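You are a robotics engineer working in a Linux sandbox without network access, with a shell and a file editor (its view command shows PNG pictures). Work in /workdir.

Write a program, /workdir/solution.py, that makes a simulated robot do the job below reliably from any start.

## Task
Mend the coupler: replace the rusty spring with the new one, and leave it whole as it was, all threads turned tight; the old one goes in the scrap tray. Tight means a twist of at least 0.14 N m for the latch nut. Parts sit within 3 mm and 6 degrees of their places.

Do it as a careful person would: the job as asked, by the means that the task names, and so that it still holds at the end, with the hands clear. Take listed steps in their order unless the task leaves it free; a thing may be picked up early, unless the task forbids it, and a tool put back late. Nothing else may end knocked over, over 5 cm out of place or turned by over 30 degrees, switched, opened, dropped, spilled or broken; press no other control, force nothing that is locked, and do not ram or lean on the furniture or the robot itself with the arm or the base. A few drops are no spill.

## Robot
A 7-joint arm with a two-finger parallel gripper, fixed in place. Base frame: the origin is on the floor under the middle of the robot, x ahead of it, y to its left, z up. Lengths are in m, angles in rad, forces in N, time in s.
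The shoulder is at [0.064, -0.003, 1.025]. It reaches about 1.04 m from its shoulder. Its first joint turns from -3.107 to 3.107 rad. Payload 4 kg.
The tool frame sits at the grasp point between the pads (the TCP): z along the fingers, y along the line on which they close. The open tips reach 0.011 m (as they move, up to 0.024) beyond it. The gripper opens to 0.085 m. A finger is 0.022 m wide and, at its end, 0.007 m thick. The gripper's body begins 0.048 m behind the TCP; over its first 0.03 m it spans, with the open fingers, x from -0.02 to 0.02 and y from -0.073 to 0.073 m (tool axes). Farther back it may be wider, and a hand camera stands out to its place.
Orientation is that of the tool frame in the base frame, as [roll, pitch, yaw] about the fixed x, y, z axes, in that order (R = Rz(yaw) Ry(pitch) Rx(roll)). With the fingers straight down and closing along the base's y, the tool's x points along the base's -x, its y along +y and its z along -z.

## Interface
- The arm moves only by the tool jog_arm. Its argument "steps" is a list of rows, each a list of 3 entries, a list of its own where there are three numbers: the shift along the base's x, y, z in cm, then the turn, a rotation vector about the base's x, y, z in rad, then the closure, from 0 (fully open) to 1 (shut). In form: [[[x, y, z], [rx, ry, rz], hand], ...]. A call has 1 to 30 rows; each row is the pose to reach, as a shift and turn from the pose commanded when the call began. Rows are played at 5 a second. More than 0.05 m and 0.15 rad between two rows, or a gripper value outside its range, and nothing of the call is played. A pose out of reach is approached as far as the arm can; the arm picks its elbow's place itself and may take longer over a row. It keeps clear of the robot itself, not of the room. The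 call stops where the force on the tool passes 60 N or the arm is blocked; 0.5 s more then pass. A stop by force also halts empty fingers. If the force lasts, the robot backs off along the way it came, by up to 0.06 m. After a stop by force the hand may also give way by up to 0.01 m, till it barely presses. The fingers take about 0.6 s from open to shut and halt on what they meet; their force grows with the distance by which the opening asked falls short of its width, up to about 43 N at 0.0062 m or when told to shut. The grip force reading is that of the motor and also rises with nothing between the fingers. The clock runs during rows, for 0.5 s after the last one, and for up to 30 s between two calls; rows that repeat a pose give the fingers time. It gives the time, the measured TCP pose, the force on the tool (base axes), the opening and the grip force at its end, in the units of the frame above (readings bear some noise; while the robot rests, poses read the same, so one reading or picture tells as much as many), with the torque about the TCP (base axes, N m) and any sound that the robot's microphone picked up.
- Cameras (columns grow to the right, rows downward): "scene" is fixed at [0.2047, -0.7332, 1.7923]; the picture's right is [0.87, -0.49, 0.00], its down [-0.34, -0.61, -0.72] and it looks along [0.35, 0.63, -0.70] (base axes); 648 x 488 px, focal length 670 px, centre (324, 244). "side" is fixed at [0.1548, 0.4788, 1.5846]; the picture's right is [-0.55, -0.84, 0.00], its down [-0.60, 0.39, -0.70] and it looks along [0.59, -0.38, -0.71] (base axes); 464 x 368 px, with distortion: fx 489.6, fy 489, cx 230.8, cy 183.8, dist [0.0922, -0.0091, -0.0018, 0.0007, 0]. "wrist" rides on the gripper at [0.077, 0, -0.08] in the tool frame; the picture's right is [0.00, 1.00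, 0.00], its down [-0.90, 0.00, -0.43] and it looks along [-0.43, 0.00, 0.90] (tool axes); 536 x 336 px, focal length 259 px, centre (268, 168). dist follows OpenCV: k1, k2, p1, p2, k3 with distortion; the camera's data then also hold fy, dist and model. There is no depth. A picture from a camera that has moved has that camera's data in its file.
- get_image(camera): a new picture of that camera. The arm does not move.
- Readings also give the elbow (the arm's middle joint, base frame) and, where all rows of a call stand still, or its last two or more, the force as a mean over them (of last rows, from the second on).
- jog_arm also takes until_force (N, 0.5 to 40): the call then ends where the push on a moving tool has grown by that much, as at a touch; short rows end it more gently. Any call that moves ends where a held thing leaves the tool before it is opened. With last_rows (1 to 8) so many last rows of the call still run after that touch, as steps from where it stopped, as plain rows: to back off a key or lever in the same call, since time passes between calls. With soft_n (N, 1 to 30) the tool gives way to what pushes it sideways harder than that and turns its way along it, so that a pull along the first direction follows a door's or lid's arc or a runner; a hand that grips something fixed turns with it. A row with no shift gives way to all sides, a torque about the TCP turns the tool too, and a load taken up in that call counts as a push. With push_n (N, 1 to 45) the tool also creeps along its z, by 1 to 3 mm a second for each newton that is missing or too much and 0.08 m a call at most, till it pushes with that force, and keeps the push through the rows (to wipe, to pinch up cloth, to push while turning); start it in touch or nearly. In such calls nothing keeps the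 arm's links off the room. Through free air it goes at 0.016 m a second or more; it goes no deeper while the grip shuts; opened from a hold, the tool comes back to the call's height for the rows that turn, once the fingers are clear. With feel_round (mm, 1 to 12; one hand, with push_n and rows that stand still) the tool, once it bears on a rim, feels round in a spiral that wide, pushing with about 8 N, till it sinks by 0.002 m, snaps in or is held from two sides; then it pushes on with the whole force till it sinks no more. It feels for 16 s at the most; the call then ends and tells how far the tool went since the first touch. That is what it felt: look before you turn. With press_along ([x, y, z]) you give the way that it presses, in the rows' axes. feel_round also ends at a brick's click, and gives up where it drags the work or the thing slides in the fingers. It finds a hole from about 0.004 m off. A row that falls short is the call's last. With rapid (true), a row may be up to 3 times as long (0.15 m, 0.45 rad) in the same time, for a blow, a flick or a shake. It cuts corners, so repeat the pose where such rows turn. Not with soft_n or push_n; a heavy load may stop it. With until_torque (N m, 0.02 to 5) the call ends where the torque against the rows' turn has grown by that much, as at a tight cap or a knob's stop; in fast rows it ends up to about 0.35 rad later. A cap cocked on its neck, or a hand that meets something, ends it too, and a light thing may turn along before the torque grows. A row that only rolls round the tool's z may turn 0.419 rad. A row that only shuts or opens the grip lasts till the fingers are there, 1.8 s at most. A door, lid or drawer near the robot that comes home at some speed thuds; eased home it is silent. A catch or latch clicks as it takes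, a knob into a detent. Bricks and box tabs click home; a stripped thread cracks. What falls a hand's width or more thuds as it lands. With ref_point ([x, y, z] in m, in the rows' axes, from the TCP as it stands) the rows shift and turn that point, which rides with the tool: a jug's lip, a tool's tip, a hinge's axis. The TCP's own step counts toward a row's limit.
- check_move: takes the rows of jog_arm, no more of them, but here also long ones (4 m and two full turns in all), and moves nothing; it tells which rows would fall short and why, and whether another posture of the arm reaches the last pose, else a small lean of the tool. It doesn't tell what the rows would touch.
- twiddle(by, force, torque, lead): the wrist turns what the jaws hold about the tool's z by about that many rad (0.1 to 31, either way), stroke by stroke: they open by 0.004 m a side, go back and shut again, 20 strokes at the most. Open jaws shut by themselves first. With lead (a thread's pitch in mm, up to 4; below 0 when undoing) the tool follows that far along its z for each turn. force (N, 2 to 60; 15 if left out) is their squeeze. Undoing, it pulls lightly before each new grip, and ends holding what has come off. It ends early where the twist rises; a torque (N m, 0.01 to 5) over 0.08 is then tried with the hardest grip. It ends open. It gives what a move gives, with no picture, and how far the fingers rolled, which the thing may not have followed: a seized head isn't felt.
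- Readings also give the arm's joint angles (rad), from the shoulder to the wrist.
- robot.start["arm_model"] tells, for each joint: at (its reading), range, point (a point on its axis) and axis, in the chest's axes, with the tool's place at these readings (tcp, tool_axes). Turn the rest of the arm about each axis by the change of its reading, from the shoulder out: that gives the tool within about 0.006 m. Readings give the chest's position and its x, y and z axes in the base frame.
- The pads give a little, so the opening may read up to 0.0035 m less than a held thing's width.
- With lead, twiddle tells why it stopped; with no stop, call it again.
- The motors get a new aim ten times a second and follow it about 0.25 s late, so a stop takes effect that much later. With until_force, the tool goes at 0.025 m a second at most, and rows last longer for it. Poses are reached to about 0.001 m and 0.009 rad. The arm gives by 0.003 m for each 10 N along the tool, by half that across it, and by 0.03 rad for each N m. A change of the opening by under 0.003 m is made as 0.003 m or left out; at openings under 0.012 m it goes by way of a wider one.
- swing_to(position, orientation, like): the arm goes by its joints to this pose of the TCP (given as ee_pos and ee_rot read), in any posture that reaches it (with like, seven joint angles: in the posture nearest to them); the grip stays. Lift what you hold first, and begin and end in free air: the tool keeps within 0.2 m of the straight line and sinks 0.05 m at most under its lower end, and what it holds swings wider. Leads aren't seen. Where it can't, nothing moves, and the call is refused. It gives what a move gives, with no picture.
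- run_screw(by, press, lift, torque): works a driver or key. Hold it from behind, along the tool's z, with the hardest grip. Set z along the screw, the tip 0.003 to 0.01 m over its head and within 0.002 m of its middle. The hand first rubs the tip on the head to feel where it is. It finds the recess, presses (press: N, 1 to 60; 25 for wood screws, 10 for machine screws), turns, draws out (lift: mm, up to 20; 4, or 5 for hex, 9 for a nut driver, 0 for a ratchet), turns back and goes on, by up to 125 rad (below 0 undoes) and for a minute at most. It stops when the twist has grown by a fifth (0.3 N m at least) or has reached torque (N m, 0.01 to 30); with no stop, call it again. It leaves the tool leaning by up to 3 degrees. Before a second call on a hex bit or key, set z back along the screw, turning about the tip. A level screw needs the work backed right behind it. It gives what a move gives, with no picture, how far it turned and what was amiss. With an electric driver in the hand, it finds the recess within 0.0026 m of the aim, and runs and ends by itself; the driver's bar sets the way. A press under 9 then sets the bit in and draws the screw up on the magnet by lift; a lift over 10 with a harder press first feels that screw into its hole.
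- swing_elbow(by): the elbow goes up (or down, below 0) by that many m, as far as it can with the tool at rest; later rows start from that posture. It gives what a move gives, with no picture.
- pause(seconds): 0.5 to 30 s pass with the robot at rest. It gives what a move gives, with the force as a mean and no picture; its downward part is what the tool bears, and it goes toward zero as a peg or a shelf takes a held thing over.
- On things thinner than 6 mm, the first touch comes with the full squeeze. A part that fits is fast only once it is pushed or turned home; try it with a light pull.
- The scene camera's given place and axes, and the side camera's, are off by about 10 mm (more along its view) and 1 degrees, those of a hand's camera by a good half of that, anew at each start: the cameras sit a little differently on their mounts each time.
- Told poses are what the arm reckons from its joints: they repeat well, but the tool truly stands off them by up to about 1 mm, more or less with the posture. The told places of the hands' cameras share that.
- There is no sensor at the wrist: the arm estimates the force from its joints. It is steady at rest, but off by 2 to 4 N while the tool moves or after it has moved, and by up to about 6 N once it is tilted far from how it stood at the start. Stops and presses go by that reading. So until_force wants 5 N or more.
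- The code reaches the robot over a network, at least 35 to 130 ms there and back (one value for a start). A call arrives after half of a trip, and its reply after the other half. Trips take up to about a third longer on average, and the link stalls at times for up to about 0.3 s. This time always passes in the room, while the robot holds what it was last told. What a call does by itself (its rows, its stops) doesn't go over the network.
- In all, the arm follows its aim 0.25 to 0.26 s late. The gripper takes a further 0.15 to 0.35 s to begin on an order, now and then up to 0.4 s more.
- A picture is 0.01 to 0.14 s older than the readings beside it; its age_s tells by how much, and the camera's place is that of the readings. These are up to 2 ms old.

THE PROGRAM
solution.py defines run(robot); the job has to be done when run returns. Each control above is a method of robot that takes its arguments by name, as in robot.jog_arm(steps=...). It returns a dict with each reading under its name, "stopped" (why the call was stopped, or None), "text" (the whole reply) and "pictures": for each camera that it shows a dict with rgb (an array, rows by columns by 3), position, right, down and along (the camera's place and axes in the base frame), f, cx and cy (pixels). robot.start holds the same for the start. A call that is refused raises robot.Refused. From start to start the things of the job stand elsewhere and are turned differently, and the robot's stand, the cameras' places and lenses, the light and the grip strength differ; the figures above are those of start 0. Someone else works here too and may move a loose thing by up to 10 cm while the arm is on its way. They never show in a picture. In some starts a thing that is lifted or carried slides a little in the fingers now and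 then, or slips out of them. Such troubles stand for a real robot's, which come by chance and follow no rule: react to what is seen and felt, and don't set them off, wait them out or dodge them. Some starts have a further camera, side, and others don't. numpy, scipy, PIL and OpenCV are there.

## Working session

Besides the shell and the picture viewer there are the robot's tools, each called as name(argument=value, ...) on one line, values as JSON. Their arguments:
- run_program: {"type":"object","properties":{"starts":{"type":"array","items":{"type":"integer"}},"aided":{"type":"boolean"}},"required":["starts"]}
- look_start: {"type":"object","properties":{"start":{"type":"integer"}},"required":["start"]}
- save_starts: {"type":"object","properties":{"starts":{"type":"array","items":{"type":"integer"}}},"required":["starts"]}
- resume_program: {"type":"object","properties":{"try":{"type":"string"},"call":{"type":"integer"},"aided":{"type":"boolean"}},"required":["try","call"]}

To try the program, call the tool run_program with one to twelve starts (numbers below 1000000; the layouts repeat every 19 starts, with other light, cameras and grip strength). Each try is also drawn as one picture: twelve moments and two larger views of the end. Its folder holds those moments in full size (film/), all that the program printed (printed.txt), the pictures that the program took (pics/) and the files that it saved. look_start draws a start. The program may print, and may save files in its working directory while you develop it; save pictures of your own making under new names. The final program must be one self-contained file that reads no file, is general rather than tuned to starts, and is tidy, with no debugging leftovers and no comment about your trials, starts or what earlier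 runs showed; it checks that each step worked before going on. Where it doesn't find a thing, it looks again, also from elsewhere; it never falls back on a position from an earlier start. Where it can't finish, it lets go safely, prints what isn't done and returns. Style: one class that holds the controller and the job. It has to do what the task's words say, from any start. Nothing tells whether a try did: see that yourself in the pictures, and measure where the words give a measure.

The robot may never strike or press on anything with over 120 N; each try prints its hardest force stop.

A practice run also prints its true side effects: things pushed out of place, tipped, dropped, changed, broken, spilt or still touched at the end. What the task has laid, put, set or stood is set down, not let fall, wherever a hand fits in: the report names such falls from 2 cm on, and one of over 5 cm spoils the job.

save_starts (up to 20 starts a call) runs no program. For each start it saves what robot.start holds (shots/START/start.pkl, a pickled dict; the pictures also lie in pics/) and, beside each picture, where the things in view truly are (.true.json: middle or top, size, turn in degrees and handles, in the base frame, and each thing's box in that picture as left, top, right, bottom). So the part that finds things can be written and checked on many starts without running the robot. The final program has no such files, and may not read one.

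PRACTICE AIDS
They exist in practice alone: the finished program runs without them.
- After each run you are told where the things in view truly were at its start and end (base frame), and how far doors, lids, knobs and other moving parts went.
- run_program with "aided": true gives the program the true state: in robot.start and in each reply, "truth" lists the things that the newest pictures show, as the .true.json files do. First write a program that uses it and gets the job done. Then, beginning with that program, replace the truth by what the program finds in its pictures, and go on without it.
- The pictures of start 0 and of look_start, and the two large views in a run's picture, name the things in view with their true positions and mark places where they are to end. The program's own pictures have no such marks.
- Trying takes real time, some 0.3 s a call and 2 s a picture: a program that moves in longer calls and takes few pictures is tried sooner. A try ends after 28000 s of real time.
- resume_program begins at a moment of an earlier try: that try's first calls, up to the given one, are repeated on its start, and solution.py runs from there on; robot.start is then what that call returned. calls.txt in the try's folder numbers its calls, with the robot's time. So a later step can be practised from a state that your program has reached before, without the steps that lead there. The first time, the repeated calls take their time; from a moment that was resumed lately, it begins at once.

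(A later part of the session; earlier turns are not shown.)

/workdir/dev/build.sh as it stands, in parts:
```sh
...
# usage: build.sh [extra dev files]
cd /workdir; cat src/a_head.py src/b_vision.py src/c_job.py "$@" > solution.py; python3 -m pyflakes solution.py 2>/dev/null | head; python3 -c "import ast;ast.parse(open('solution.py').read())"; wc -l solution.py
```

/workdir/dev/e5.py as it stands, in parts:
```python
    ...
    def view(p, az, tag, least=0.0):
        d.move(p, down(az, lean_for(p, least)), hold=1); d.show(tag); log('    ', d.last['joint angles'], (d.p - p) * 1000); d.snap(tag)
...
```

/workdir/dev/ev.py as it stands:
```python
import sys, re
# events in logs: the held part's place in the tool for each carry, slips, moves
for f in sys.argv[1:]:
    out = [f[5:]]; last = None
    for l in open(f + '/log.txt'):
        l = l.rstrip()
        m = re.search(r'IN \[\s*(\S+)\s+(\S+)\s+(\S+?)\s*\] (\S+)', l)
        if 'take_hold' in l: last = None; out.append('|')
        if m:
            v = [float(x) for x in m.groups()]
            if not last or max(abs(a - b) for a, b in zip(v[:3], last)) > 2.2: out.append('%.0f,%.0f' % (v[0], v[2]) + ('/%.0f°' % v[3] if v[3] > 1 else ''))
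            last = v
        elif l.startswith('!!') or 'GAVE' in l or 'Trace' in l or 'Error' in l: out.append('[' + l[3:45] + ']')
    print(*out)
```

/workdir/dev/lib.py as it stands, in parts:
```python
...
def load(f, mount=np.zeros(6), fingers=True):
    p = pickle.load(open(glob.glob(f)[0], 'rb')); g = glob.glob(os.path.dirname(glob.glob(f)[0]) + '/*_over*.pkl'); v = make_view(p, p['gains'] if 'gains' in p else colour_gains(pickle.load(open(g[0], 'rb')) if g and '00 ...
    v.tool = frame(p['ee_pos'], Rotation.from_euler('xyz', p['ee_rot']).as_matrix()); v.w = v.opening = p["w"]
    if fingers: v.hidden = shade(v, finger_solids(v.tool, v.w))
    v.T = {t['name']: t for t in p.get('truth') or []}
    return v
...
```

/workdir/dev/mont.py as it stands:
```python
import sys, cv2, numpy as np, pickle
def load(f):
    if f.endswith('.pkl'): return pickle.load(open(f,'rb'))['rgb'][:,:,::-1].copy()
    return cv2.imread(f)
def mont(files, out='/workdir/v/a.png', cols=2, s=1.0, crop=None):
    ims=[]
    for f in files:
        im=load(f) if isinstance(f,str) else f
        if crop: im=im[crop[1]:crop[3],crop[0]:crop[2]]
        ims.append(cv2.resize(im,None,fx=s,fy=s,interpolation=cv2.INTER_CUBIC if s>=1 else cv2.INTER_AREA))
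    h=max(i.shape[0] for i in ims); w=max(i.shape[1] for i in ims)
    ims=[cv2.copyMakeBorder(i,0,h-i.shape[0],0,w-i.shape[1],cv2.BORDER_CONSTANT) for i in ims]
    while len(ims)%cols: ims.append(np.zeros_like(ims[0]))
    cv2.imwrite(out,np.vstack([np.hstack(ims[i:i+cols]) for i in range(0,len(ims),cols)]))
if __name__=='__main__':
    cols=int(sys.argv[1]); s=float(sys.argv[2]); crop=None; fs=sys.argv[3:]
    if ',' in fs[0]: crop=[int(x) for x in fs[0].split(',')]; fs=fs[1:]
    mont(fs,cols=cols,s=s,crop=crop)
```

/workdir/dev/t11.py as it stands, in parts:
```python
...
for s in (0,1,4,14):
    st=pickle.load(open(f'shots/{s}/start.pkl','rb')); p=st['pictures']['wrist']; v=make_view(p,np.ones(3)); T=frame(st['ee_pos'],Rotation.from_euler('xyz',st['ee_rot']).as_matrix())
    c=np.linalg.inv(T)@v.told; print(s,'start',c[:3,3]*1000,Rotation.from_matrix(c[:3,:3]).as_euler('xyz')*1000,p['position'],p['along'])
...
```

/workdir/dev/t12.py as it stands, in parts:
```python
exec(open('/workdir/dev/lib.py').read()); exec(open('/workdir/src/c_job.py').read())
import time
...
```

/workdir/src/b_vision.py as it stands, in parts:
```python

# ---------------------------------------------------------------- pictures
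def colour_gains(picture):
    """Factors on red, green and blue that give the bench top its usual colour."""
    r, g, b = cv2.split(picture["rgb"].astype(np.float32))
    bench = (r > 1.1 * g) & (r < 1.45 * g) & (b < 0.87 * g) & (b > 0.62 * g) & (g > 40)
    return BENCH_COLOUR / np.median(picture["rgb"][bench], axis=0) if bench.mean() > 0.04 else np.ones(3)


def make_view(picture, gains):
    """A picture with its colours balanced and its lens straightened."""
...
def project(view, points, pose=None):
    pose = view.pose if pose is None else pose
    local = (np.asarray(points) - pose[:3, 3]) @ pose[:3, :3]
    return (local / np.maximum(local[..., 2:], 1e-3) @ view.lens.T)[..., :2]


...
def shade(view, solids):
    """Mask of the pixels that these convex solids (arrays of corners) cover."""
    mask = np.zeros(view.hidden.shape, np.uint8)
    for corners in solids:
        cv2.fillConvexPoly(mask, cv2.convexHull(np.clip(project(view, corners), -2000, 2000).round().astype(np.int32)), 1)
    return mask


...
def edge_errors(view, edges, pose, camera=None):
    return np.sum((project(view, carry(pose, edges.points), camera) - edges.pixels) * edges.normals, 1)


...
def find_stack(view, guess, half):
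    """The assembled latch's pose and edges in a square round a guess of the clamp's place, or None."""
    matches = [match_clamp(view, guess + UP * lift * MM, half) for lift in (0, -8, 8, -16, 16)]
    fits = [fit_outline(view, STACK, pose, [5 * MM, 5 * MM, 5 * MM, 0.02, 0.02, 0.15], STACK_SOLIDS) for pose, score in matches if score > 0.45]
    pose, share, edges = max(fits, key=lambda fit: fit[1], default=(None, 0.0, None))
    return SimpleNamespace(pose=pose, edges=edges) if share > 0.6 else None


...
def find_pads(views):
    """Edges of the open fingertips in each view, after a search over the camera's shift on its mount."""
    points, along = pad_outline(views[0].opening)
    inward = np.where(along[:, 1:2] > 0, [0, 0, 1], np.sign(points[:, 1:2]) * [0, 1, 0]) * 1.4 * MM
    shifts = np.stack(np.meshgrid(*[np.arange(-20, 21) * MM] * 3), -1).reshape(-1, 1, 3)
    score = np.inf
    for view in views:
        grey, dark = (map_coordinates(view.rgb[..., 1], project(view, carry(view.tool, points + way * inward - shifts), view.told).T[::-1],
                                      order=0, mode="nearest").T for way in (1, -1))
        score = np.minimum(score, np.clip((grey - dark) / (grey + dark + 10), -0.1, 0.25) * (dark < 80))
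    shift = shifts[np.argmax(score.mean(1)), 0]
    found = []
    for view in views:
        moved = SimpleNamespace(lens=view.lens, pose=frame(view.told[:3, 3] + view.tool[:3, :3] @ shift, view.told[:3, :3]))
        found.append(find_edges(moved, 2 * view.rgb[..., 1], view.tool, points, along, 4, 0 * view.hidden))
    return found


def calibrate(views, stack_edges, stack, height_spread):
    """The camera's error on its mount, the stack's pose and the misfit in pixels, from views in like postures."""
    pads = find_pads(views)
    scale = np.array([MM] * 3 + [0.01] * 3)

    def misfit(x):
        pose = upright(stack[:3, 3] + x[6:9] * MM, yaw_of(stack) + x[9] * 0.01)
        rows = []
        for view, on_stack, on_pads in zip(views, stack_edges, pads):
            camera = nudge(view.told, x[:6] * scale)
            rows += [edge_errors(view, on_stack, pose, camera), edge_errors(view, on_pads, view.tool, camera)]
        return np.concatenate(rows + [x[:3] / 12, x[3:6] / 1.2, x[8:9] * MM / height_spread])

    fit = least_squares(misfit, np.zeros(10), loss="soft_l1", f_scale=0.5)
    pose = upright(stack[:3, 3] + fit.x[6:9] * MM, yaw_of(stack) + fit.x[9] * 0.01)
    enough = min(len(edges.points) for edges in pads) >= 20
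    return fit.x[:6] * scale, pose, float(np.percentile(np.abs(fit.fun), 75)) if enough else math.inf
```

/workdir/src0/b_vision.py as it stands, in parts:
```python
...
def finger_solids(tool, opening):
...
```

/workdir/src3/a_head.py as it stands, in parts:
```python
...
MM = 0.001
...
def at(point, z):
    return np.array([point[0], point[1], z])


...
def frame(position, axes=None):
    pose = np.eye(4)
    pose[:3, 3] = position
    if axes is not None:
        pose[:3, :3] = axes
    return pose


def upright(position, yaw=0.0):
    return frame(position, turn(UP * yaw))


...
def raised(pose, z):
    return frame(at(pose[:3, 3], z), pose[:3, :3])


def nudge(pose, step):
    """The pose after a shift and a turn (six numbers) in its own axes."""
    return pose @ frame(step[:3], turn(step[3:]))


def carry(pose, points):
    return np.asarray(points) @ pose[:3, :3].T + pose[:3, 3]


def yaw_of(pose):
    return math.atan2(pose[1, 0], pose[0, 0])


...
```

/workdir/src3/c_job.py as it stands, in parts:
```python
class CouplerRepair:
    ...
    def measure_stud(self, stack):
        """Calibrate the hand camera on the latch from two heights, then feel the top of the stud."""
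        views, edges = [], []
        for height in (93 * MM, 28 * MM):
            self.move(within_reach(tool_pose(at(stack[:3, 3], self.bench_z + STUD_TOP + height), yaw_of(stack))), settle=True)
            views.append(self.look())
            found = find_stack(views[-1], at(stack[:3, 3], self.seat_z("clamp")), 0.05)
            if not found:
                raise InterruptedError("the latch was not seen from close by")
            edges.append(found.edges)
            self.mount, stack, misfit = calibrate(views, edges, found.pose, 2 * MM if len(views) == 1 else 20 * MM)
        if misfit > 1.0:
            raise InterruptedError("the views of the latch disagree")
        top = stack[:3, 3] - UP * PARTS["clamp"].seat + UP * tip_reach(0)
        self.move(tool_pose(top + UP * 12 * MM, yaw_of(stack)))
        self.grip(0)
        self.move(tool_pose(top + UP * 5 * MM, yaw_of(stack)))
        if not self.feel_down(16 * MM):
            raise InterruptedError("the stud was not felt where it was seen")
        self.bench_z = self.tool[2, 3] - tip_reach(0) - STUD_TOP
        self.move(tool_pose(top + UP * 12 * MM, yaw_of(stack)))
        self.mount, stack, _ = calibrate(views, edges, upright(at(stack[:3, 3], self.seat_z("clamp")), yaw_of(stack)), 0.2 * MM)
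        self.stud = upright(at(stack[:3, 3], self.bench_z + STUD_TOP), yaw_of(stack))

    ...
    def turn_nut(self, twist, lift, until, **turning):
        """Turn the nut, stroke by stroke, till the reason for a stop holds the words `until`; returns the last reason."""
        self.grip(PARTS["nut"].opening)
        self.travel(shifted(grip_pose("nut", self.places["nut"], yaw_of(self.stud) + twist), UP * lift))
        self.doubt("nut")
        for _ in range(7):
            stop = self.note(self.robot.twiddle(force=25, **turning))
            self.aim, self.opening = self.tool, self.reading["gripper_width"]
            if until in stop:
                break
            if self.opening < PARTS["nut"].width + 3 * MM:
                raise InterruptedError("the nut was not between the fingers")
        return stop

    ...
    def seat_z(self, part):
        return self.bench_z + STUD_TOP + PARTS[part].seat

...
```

View /workdir/v/a.png

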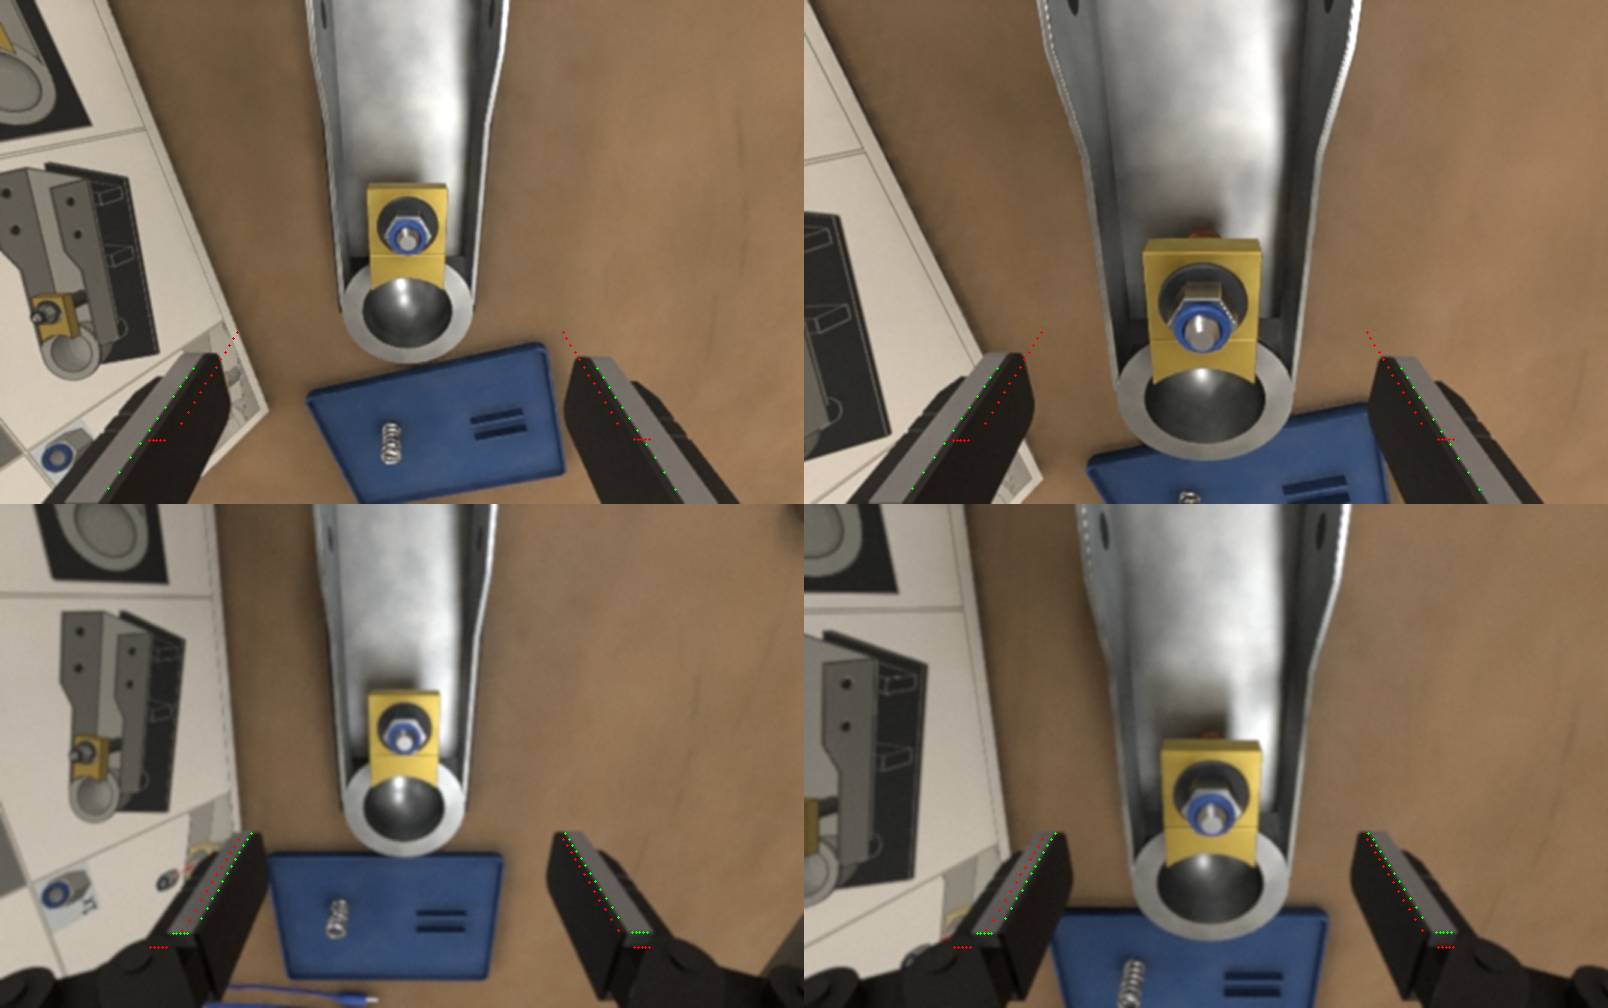

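```bash
cd /workdir && python3 - <<'E'
p='src/b_vision.py'; s=open(p).read()
s=s.replace("np.meshgrid(*[np.arange(-20, 21) * MM] * 3)","np.meshgrid(*[np.arange(-24, 25) * MM] * 2, np.arange(-34, 35, 2) * MM)")
s=s.replace('''        grey, dark = (map_coordinates(view.rgb[..., 1], project(view, carry(view.tool, points + way * inward - shifts), view.told).T[::-1],
                                      order=0, mode="nearest").T for way in (1, -1))
        score = np.minimum(score, np.clip((grey - dark) / (grey + dark + 10), -0.1, 0.25) * (dark < 80))''','''        grey, dark = (map_coordinates(view.rgb[..., 1], project(view, carry(view.tool, points + way * inward - shifts), view.told).T[::-1],
                                      order=0, cval=255).T for way in (1, -1))
        score = np.minimum(score, np.clip((grey - dark) / (grey + dark + 10), -0.1, 0.25) * (dark < 80) * (grey < 255))''')
s=s.replace("for edges in pads) >= 20","for edges in pads) >= 12")
open(p,'w').write(s)
p='src/c_job.py'; s=open(p).read()
s=s.replace("calibrate(views, edges, found.pose, 2 * MM if len(views) == 1 else 20 * MM)","calibrate(views, edges, raised(found.pose, self.seat_z(\"clamp\")), 3 * MM)")
s=s.replace('calibrate(views, edges, upright(at(stack[:3, 3], self.seat_z("clamp")), yaw_of(stack)), 0.2 * MM)','calibrate(views, edges, raised(stack, self.seat_z("clamp")), 0.2 * MM)')
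open(p,'w').write(s)
E
cat > dev/t23.py <<'E'
exec(open('/workdir/dev/lib.py').read())
import time
for r in sorted(glob.glob('runs/01[1234]_*')+glob.glob('runs/009_*')):
    F=sorted(glob.glob(r+'/*_measure_stud.pkl'))[:2]
    if len(F)<2: continue
    V=[];E=[];mount=np.zeros(6); t0=time.time()
    for f in F:
        v=load(f); v.pose=nudge(v.told,mount); v.hidden=shade(v,finger_solids(v.tool,v.w)); V.append(v)
        g=at(v.T['latch nut']['centre'],.824); fo=find_stack(v,g,.05); E.append(fo.edges)
        mount,stack,mis=calibrate(V,E,raised(fo.pose,.824),3*MM)
    m2,s2,_=calibrate(V,E,raised(stack,.824),.2*MM)
    print(r[5:],(stack[:3,3]-g)*1000,(s2[:3,3]-g)*1000,'%.2f'%mis,(m2*1000).round(),[len(e.points) for e in find_pads(V)],'%.1f'%(time.time()-t0))
E
python3 dev/t23.py
```

```text
009_start38 [ 0.64 -1.47  0.75] [ 0.69 -1.18  0.27] 0.30 [-5.  1. -4. -1.  1. -9.] [34, 34] 5.2
009_start39 [-1.26 -0.49  1.55] [-1.49 -0.72  1.03] 0.32 [ -5.  -1.  -7. -21.   3.  -2.] [34, 34] 4.8
009_start42 [-0.74  2.1   1.18] [-0.65  1.81  0.63] 0.36 [ -3.   6.  -2.   1.  -0. -12.] [34, 34] 5.0
009_start44 [-0.52  1.78  1.37] [-0.65  1.34  0.62] 0.44 [  3.   5. -13.  -8. -12.  -4.] [34, 34] 5.0
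011_start38 [-0.58 -1.09  0.63] [-0.53 -0.82  0.19] 0.31 [ -5.   1.  -4.  -2.   4. -10.] [34, 34] 5.0
011_start44 [0.35 0.51 1.48] [0.21 0.08 0.78] 0.39 [  3.   5. -13.  -7. -12.  -3.] [34, 34] 4.6
011_start58 [ 0.35  1.87 -0.07] [ 0.38  1.89 -0.01] 0.48 [ 7.  6. 11. -7. -2. -3.] [33, 34] 5.0
011_start59 [-1.22  1.26  0.71] [-1.24  0.97  0.23] 0.31 [  1.   4.  -4.  -2. -16.  -6.] [34, 34] 4.9
011_start60 [-0.11  0.46  0.97] [0.09 0.29 0.57] 0.33 [ 1. -2.  5.  1. -4.  1.] [34, 34] 5.0
011_start62 [ 0.18 -0.09  0.93] [ 0.43 -0.27  0.43] 0.33 [ -4.  -1.  -3.  -3. -10.   3.] [34, 34] 4.8
011_start65 [-0.31  0.7   0.75] [-0.3   0.35  0.24] 0.30 [  4.  -8. -10.  -4.  -1.  -2.] [34, 34] 4.8
011_start68 [-0.45  1.41  1.13] [-0.51  1.16  0.71] 0.38 [  0.   4.   8.  -6.   7. -12.] [33, 33] 4.8
012_start0 [ 0.18 -0.57  0.85] [ 0.26 -0.28  0.35] 0.33 [ 3.  2. -4.  8. -4.  1.] [34, 34] 4.7
012_start59 [-1.2   1.32  0.93] [-1.22  1.02  0.42] 0.31 [  1.   4.  -4.  -3. -15.  -7.] [34, 34] 4.7
012_start60 [0.05 0.7  1.21] [0.25 0.53 0.82] 0.34 [-0. -2.  5.  0.  2. -2.] [34, 34] 4.6
012_start65 [-0.51  0.86  0.56] [-0.51  0.56  0.11] 0.33 [  5.  -7. -10.  -0.  -7.   1.] [34, 34] 5.1
013_start2 [-0.21  0.28  0.35] [-0.21  0.28  0.  ] 0.40 [ 1. -2. 18.  5. -4. -2.] [24, 24] 5.3
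013_start3 [0.07 0.57 0.44] [0.24 0.44 0.07] 0.49 [-3.  2. -4.  5.  7. -2.] [34, 34] 5.1
013_start38 [-0.46 -1.07  0.69] [-0.41 -0.78  0.23] 0.31 [-4.  1. -4. -2. -1. -8.] [34, 34] 5.4
013_start44 [0.53 0.43 1.11] [0.39 0.01 0.39] 0.40 [  2.   5. -13.  -7.  -6.  -7.] [34, 34] 5.1
```

save_starts(starts=[900,901,902,903,904,905,906,907,908,909,910,911,912,913,914,915,916,917,918,919])

```text
shots/900: start.pkl, pics/000_scene.true.json, pics/000_wrist.true.json, pics/000_side.true.json
shots/901: start.pkl, pics/000_scene.true.json, pics/000_wrist.true.json, pics/000_side.true.json
shots/902: start.pkl, pics/000_scene.true.json, pics/000_wrist.true.json, pics/000_side.true.json
shots/903: start.pkl, pics/000_scene.true.json, pics/000_wrist.true.json, pics/000_side.true.json
shots/904: start.pkl, pics/000_scene.true.json, pics/000_wrist.true.json, pics/000_side.true.json
shots/905: start.pkl, pics/000_scene.true.json, pics/000_wrist.true.json, pics/000_side.true.json
shots/906: start.pkl, pics/000_scene.true.json, pics/000_wrist.true.json, pics/000_side.true.json
shots/907: start.pkl, pics/000_scene.true.json, pics/000_wrist.true.json, pics/000_side.true.json
shots/908: start.pkl, pics/000_scene.true.json, pics/000_wrist.true.json, pics/000_side.true.json
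shots/909: start.pkl, pics/000_scene.true.json, pics/000_wrist.true.json, pics/000_side.true.json
shots/910: start.pkl, pics/000_scene.true.json, pics/000_wrist.true.json, pics/000_side.true.json
shots/911: start.pkl, pics/000_scene.true.json, pics/000_wrist.true.json, pics/000_side.true.json
shots/912: start.pkl, pics/000_scene.true.json, pics/000_wrist.true.json, pics/000_side.true.json
shots/913: start.pkl, pics/000_scene.true.json, pics/000_wrist.true.json, pics/000_side.true.json
shots/914: start.pkl, pics/000_scene.true.json, pics/000_wrist.true.json, pics/000_side.true.json
shots/915: start.pkl, pics/000_scene.true.json, pics/000_wrist.true.json, pics/000_side.true.json
shots/916: start.pkl, pics/000_scene.true.json, pics/000_wrist.true.json, pics/000_side.true.json
shots/917: start.pkl, pics/000_scene.true.json, pics/000_wrist.true.json, pics/000_side.true.json
shots/918: start.pkl, pics/000_scene.true.json, pics/000_wrist.true.json, pics/000_side.true.json
shots/919: start.pkl, pics/000_scene.true.json, pics/000_wrist.true.json, pics/000_side.true.json
```

```bash
cd /workdir && cat > dev/t25.py <<'E'
exec(open('/workdir/dev/lib.py').read())
out=[]
for s in sorted(map(int,os.listdir('shots'))):
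    st=pickle.load(open(f'shots/{s}/start.pkl','rb')); p=st['pictures']['wrist']
    v=make_view(p,colour_gains(p)); v.tool=frame(st['ee_pos'],Rotation.from_euler('xyz',st['ee_rot']).as_matrix()); v.told=v.pose; v.opening=st['gripper_width']
    e=find_pads([v])[0]; sc=np.array([MM]*3+[.01]*3)
    f=least_squares(lambda x:np.concatenate([edge_errors(v,e,v.tool,nudge(v.told,x*sc)),x[:3]/12,x[3:]/1.2]),np.zeros(6),loss='soft_l1',f_scale=.5)
    out.append('%d:%d %s %.2f'%(s,len(e.points),f.x[:3].round().astype(int).tolist(),np.percentile(abs(f.fun),75)))
print(' | '.join(out))
E
python3 dev/t25.py
```

```text
0:34 [2, 2, -4] 0.14 | 1:34 [3, 0, -6] 0.31 | 2:24 [1, 5, 2] 0.12 | 3:34 [-2, 1, -4] 0.15 | 4:34 [-2, -5, -8] 0.14 | 5:33 [10, -5, 3] 0.17 | 6:33 [0, 1, 8] 0.15 | 7:34 [6, 1, -9] 0.14 | 8:32 [-1, -2, 10] 0.27 | 9:34 [2, -4, 4] 0.17 | 10:33 [-1, 0, -17] 0.09 | 11:33 [4, 0, -4] 0.19 | 12:34 [0, -4, -5] 0.11 | 13:34 [-1, 4, -9] 0.27 | 14:34 [1, -4, 0] 0.11 | 15:34 [-4, -5, -1] 0.21 | 16:34 [4, 3, -14] 0.17 | 17:34 [0, -3, 0] 0.17 | 18:34 [-8, 0, 6] 0.12 | 19:34 [2, 1, 3] 0.07 | 20:34 [-1, 1, -9] 0.15 | 21:34 [-5, -9, -8] 0.16 | 22:34 [0, 2, -21] 0.14 | 23:34 [3, -2, -19] 0.14 | 24:34 [1, 1, -6] 0.11 | 25:34 [-2, 5, -3] 0.20 | 26:34 [-2, 6, 9] 0.13 | 27:34 [-5, -2, 5] 0.14 | 28:34 [3, -5, 3] 0.28 | 29:34 [-2, 1, -8] 0.13 | 30:34 [-1, -3, 12] 0.08 | 31:34 [-1, 2, -4] 0.16 | 32:34 [0, -1, -1] 0.14 | 33:34 [-6, -7, 3] 0.18 | 34:34 [-3, 2, 3] 0.15 | 35:34 [4, -6, -1] 0.14 | 36:34 [-3, 5, -3] 0.12 | 37:34 [-4, -1, 1] 0.11 | 38:34 [-4, 1, -4] 0.11 | 900:34 [2, -1, -4] 0.18 | 901:34 [2, 1, 5] 0.28 | 902:34 [-9, -4, 3] 0.31 | 903:33 [-2, -2, -3] 0.10 | 904:34 [0, -1, 0] 0.12 | 905:34 [-1, 5, -6] 0.11 | 906:34 [3, -3, -7] 0.27 | 907:34 [-2, -2, -1] 0.07 | 908:34 [-4, 1, -1] 0.11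 | 909:34 [4, -5, -6] 0.12 | 910:34 [-2, -4, -4] 0.15 | 911:34 [2, 0, -17] 0.13 | 912:34 [2, -1, -1] 0.10 | 913:34 [-4, 2, -5] 0.17 | 914:32 [1, 2, 19] 0.22 | 915:34 [1, 1, -3] 0.26 | 916:33 [-1, -1, -8] 0.16 | 917:34 [1, -5, -10] 0.11 | 918:34 [0, 3, -2] 0.15 | 919:34 [-5, 1, 2] 0.11
```

```bash
cd /workdir && ls runs/013_start44/*.pkl | xargs -n1 basename | tr '\n' ' '; grep -n "slip\|moved ball\|moved latch w\|!!" runs/013_start44/log.txt | cut -c1-200 | head -30
```

```text
000_overview.pkl 001_overview.pkl 002_measure_stud.pkl 003_measure_stud.pkl 004_locate.pkl 005_locate.pkl 006_locate.pkl 007_locate.pkl 008_locate.pkl 009_trace.pkl 010_trace.pkl 011_trace.pkl 012_trace.pkl 013_trace.pkl 014_trace.pkl 015_trace.pkl 016_trace.pkl 44:      moved latch washer [0.624, -0.105, 0.838] -> [0.625, -0.106, 0.887] 73.0 0
46:      moved latch washer [0.625, -0.106, 0.887] -> [0.695, -0.095, 0.748] 147.0 153
48:!! the clamp slipped out of the fingers
70:      moved ball clamp [0.643, -0.114, 0.834] -> [0.648, -0.107, 0.81] 71.0 112
73:!! the fingers met something on the way to the old spring
84:!! the fingers met something on the way to the old spring
95:!! the fingers met something on the way to the old spring
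106:!! the fingers met something on the way to the old spring
117:!! the fingers met something on the way to the old spring
128:!! the fingers met something on the way to the old spring
139:!! the fingers met something on the way to the old spring
150:!! the fingers met something on the way to the old spring
161:!! the fingers met something on the way to the old spring
```

```bash
cd /workdir && sed -n 36,72p runs/013_start44/log.txt | cut -c1-190; python3 dev/mont.py 3 1.0 runs/013_start44/00[4-9]*.pkl runs/013_start44/01[0-2]*.pkl
```

```text
      moved latch nut [0.724, -0.194, 0.754] -> [0.724, -0.194, 0.747] 45.0 0
 246.1 grip<release [ 724.  -193.   764.6] az 74 lean 0 F [0.1, 0.2, 2.8] w 31.1 q -0.3 0.3 1.3 1.5  
 247.5 rise<release [ 723.9 -192.4  896.5] az 74 lean 0 F [-0.3, 0.7, 0.1] w 31.1 q -0.3 0.3 1.6 1.5  
== remove_clamp
 248.6 grip<take_from_stud [ 723.9 -193.1  896.8] az 74 lean 0 F [-0.7, 0.7, 0.6] w 50.0 q -0.3 0.3 1.6 1.5  
 250.5 pick<take_from_stud [ 624.4 -105.3  873.1] az 74 lean 0 F [0.3, 0.3, 0.3] w 50.0 q -0.3 0.3 1.1 1.3  
 252.2 pick<take_from_stud [ 624.2 -105.4  847.3] az 73 lean 0 F [-0.1, 0.1, 1.4] w 50.0 q -0.3 0.3 1.1 1.3  
 253.9 grip<take_hold [ 624.4 -104.7  847.4] az 73 lean 0 F [-0.9, -0.4, -0.1] w 38.1 q -0.3 0.3 1.1 1.3  
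      moved latch washer [0.624, -0.105, 0.838] -> [0.625, -0.106, 0.887] 73.0 0
 255.8 lift_off<take_from_stud [ 624.6 -104.9  896.9] az 73 lean 0 F [1.3, 1.5, -1.5] w 38.1 q -0.3 0.3 1.2 1.3   IN [-10.5   0.5  17.9] 0
      moved latch washer [0.625, -0.106, 0.887] -> [0.695, -0.095, 0.748] 147.0 153
 259.7 set_down<put_aside [ 677.  -103.1  896.6] az 44 lean 0 F [-0.4, -0.1, 0.0] w 0.0 q -0.2 0.2 1.3 0.8  stopped in row 5: the held thing left the tool; th IN [-33.7 -15.3  62.6] 57
!! the clamp slipped out of the fingers
 260.8 grip<let_go [ 676.9 -103.2  896.6] az 44 lean 0 F [0.5, 1.2, 0.0] w 11.9 q -0.2 0.2 1.3 0.8  
 262.4 locate<trace [ 670.6 -122.3  896.9] az 73 lean 0 F [0.6, 1.3, 1.5] w 11.9 q -0.3 0.3 1.3 1.3  
      pic 004_locate
      sight clamp 0.43 [-46.8 -14.3 -61. ] up1 0.43 [-46.4 -14.3 -61. ] up1 true (array([ -4.7, -19.7, -22.6]), 57)
 264.2 grip<locate [ 670.7 -122.3  896.8] az 73 lean 0 F [0.6, 1.3, 1.7] w 85.1 q -0.3 0.3 1.3 1.3  
 265.3 locate<trace [635.5 -66.4 896.4] az 74 lean 0 F [0.0, 0.1, -0.5] w 85.1 q -0.3 0.2 1.2 1.2  
      pic 005_locate
      sight clamp 0.46 [-14.  -46.3 -52. ] up1 0.45 [-18.8 -48.1 -61. ] up1 0.45 [-18.6 -48.2 -61. ] up1 true (array([ -4.7, -19.7, -22.6]), 57)
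 267.1 locate<trace [ 604.8 -172.7  896.6] az 74 lean 0 F [0.0, 1.6, 0.3] w 85.1 q -0.3 0.2 1.2 1.4  
      pic 006_locate
      sight clamp 0.45 [  2.1 -39.8 -52. ] up1 0.45 [ -6.4 -20.7 -61. ] up1 0.45 [ -6.8 -20.9 -61. ] up1 true (array([ -4.7, -19.7, -22.6]), 57)
 268.9 locate<trace [ 573.7 -277.5  896.6] az 74 lean 0 F [0.4, 1.1, 0.1] w 85.1 q -0.3 0.3 1.2 1.6  
      pic 007_locate
      sight clamp 0.55 [-439.2 -112.3 -111. ] up1 0.47 [-434.6  -78.1 -111. ] up1 0.45 [-439.   -60.3 -111. ] up1 true (array([ -4.7, -19.7, -22.6]), 57)
 272.3 locate<trace [ 604.1 -576.5  896.9] az 74 lean 17 F [0.4, 0.6, 0.4] w 85.1 q -0.3 0.3 1.3 2.0  
      pic 008_locate
      sight clamp 0.55 [-427.2 -118.3 -111. ] up1 0.55 [-427.2 -118.4 -111. ] up1 0.55 [-426.9 -117.8 -111. ] up1 true (array([ -4.7, -19.7, -22.6]), 57)
      settle clamp [-427.2 -118.3 -117. ] yaw 16.3
== scrap_old_spring
 274.4 grip<take_from_stud [ 604.  -576.5  896.9] az 74 lean 17 F [0.2, 0.7, 0.6] w 30.1 q -0.3 0.3 1.3 2.0  
 278.4 pick<take_from_stud [ 630.2 -103.9  865.7] az 74 lean 1 F [6.7, 0.0, 11.8] w 34.3 q -0.3 0.2 1.1 1.3  
      moved ball clamp [0.643, -0.114, 0.834] -> [0.648, -0.107, 0.81] 71.0 112
 279.6 pick<take_from_stud [ 631.  -104.   862.4] az 74 lean 1 F [-0.3, -0.4, 0.7] w 30.8 q -0.3 0.2 1.1 1.3  stopped in row 3: the force on the tool changed by
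 281.6 pick<take_from_stud [ 629.8 -104.8  853.2] az 74 lean 1 F [-0.9, 1.1, 2.2] w 28.7 q -0.3 0.2 1.1 1.3  stopped in row 7: the force on the tool changed by
```

View /workdir/v/a.png

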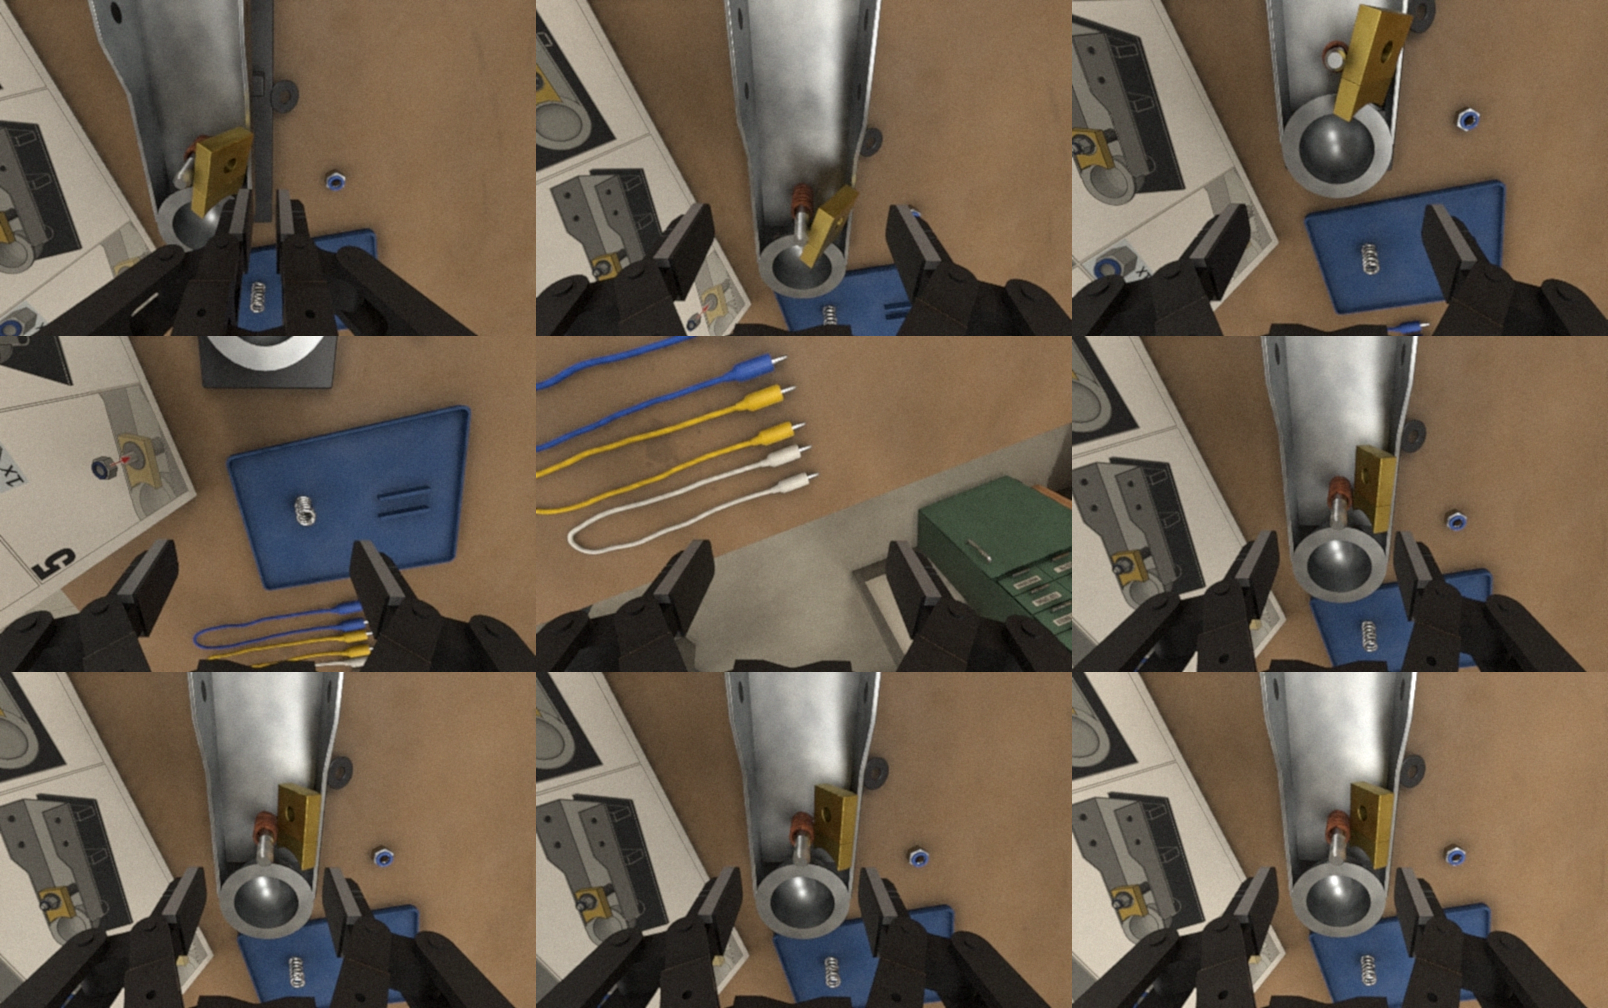

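```bash
cd /workdir && for f in runs/0{09,10,11,12,13}_*/log.txt; do n=$(grep -c "left the tool" $f); [ $n -gt 0 ] && { echo "== $f"; grep -v "moved\|pic \|sight" $f | grep -B3 "left the tool" | cut -c1-150; }; done; python3 -c "import mujoco" ; python3 -c "import pybullet"; python3 dev/ev.py runs/01[123]_* | cut -c1-250
```

```text
== runs/009_start38/log.txt
 226.6 twiddle<remove_nut [680.2 121.9 881.5] az -173 lean 1 F [0.3, -2.0, -0.2] w 18.8 q3 -0.61 q7 2.79 -9.425 it has come off its thread and is stil
 227.4 grip<take_hold [680.2 121.8 881.4] az -173 lean 1 F [0.2, -2.0, -0.1] w 18.8 q3 -0.61 q7 2.79  
 228.4 lift_off<remove_nut [680.  121.6 896. ] az -173 lean 1 F [0.0, -1.3, 0.7] w 18.8 q3 -0.62 q7 2.80  
 231.4 set_down<put_aside [653.6 151.9 895.3] az 107 lean 1 F [-1.1, -0.8, -0.4] w 0.0 q3 -0.33 q7 1.45  stopped in row 11: the held thing left the to
== runs/009_start44/log.txt
 232.1 twiddle<remove_nut [ 623.9 -104.8  879.1] az 173 lean 0 F [0.1, 0.1, 0.0] w 18.9 q3 -0.71 q7 2.81 -12.566 it has come off its thread and is sti
 232.8 grip<take_hold [ 623.8 -104.8  879. ] az 173 lean 0 F [0.1, 0.4, -0.2] w 18.9 q3 -0.71 q7 2.81  
 233.9 lift_off<remove_nut [ 623.9 -105.   897.5] az 173 lean 0 F [1.3, 1.1, -1.0] w 18.9 q3 -0.72 q7 2.83  
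 235.7 set_down<put_aside [593.  -46.1 898. ] az 134 lean 0 F [0.0, -0.2, 0.4] w 0.0 q3 -0.57 q7 2.12  stopped in row 6: the held thing left the tool;
== runs/011_start44/log.txt
  85.3 pick<fetch [ 743.8 -113.3  807.5] az 73 lean 0 F [-0.3, 1.8, -0.3] w 31.8 q -0.2 0.2 1.4 1.4  
  87.1 pick<fetch [ 744.1 -113.3  781.9] az 73 lean 0 F [0.2, 0.7, 1.9] w 31.8 q -0.2 0.2 1.3 1.4  
  88.2 grip<take_hold [ 744.1 -113.4  782.1] az 73 lean 0 F [-0.7, 1.2, 0.9] w 17.8 q -0.2 0.2 1.3 1.4  
  89.6 cycle [ 744.4 -113.4  888.6] az 74 lean 1 F [-0.4, -0.2, 0.9] w 0.0 q -0.2 0.2 1.5 1.4  stopped in row 4: the held thing left the tool; th IN [
== runs/011_start58/log.txt
 260.2 pick<fetch [ 671.5 -589.8  791.1] az 150 lean 33 F [-1.4, 0.5, -0.3] w 32.4 q 0.6 -1.0 0.8 -2.4  
 261.8 pick<fetch [ 671.5 -589.9  766.6] az 150 lean 33 F [-1.7, 0.8, 0.4] w 32.4 q 0.6 -1.0 0.8 -2.4  
 262.9 grip<take_hold [ 671.3 -589.8  766.5] az 150 lean 33 F [-1.8, 0.7, 0.3] w 18.0 q 0.6 -1.0 0.8 -2.4  
 266.9 set_down<put_aside [ 642.3 -588.   906.7] az -156 lean 35 F [-0.8, 0.4, -0.7] w 0.0 q 0.4 -0.9 1.0 -1.5  stopped in row 14: the held thing left
== runs/013_start44/log.txt
 252.2 pick<take_from_stud [ 624.2 -105.4  847.3] az 73 lean 0 F [-0.1, 0.1, 1.4] w 50.0 q -0.3 0.3 1.1 1.3  
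 253.9 grip<take_hold [ 624.4 -104.7  847.4] az 73 lean 0 F [-0.9, -0.4, -0.1] w 38.1 q -0.3 0.3 1.1 1.3  
 255.8 lift_off<take_from_stud [ 624.6 -104.9  896.9] az 73 lean 0 F [1.3, 1.5, -1.5] w 38.1 q -0.3 0.3 1.2 1.3   IN [-10.5   0.5  17.9] 0
 259.7 set_down<put_aside [ 677.  -103.1  896.6] az 44 lean 0 F [-0.4, -0.1, 0.0] w 0.0 q -0.2 0.2 1.3 0.8  stopped in row 5: the held thing left the 
011_start38 | 1,27 | 1,22 | 1,24 | 1,24 | 1,25 | 2,24/4° [E UP the new spring was not found] [the new spring was not found]
011_start44 | 1,24 | 1,25 | 0,26 | -0,132 [the new spring slipped out of the fingers] | -0,25 | 0,26 | 0,24/4° [E UP the new spring was not found] [the new spring was not found]
011_start58 | -1,25 | -1,24 | -1,22 | -0,25 | -0,24 | -0,22/10° [the new spring could not be pinned down] | 60,158/90° [the new spring slipped out of the fingers] [E UP the new spring is out of reach] [the new spring is out of reach]
011_start59 | 0,25 | -1,25 | 0,25 | -1,25 | -1,24 | -0,23/4° [E UP the new spring was not found] [the new spring was not found]
011_start60 | 1,26 | 1,25 | 1,25 | -0,25 | 1,26 | 0,26/4° [E UP the new spring is out of reach] [the new spring is out of reach]
011_start62 | 2,25 | 1,24 | 2,25 | 1,24 | 1,25 | 1,25/15° [the new spring could not be pinned down] [the new spring could not be pinned down] [the new spring could not be pinned down] [the new spring could not be pinned down] [the new spring could no
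011_start65 | 1,25 | 1,25 | 1,24 | 0,24 | -0,24 | 1,25/4° [E UP the new spring was not found] [the new spring was not found]
011_start68 | 1,25 | -0,24 | -0,24 | 0,25 | -0,25 | 0,25/4° [E UP the new spring was not found] [the new spring was not found]
012_start0 | -0,10 | 0,18 | 1,21/180° | 0,15/90° [the hand has no room to take the nut] | -11,17 -11,20/15° | | [the fingers missed the washer] | -0,18 | -1,25 | -0,26 [the hand has no room to take the nut] [the new spring was not found]
012_start59 | 1,10 1,6/50° | -0,16/90° [the hand has no room to take the nut] | -11,16 | | [the fingers missed the washer] [ceback (most recent call last):]
012_start60 | -0,11 [the hand has no room to take the nut] | -10,17 | | [the fingers missed the washer] [the hand has no room to take the clamp] | -0,25 [the fingers met something on the way to th] [the hand has no room to take the nut] | -0,25/11° [
012_start65 | -0,10 | 1,18/4° | 8,18/90° | 0,20 | -1,22 [the hand has no room to take the nut] | -11,17 | | [the fingers missed the washer] [ceback (most recent call last):]
013_start2 [the latch was not seen from close by] [the latch was not seen from close by] [the latch was not seen from close by] [the latch was not seen from close by] [the latch was not seen from close by] [the latch was not seen from close by] [the 
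013_start3 | 1,11 | -10,18 | -0,25 | -1,26 | -7,19 [the clamp stuck on the stud] | -10,20 | -0,18
013_start38 | -0,9 | -9,18 | -0,25 | 1,27 | -6,17 [the clamp stuck on the stud] | -10,20/5° | 1,18
013_start44 | -1,10 | -10,18 -34,63/57° [the clamp slipped out of the fingers] [the fingers met something on the way to th] [the fingers met something on the way to th] [the fingers met something on the way to th] [the fingers met something on the waTraceback (most recent call last):
  File "<string>", line 1, in <module>
    import pybullet
ModuleNotFoundError: No module named 'pybullet'
```

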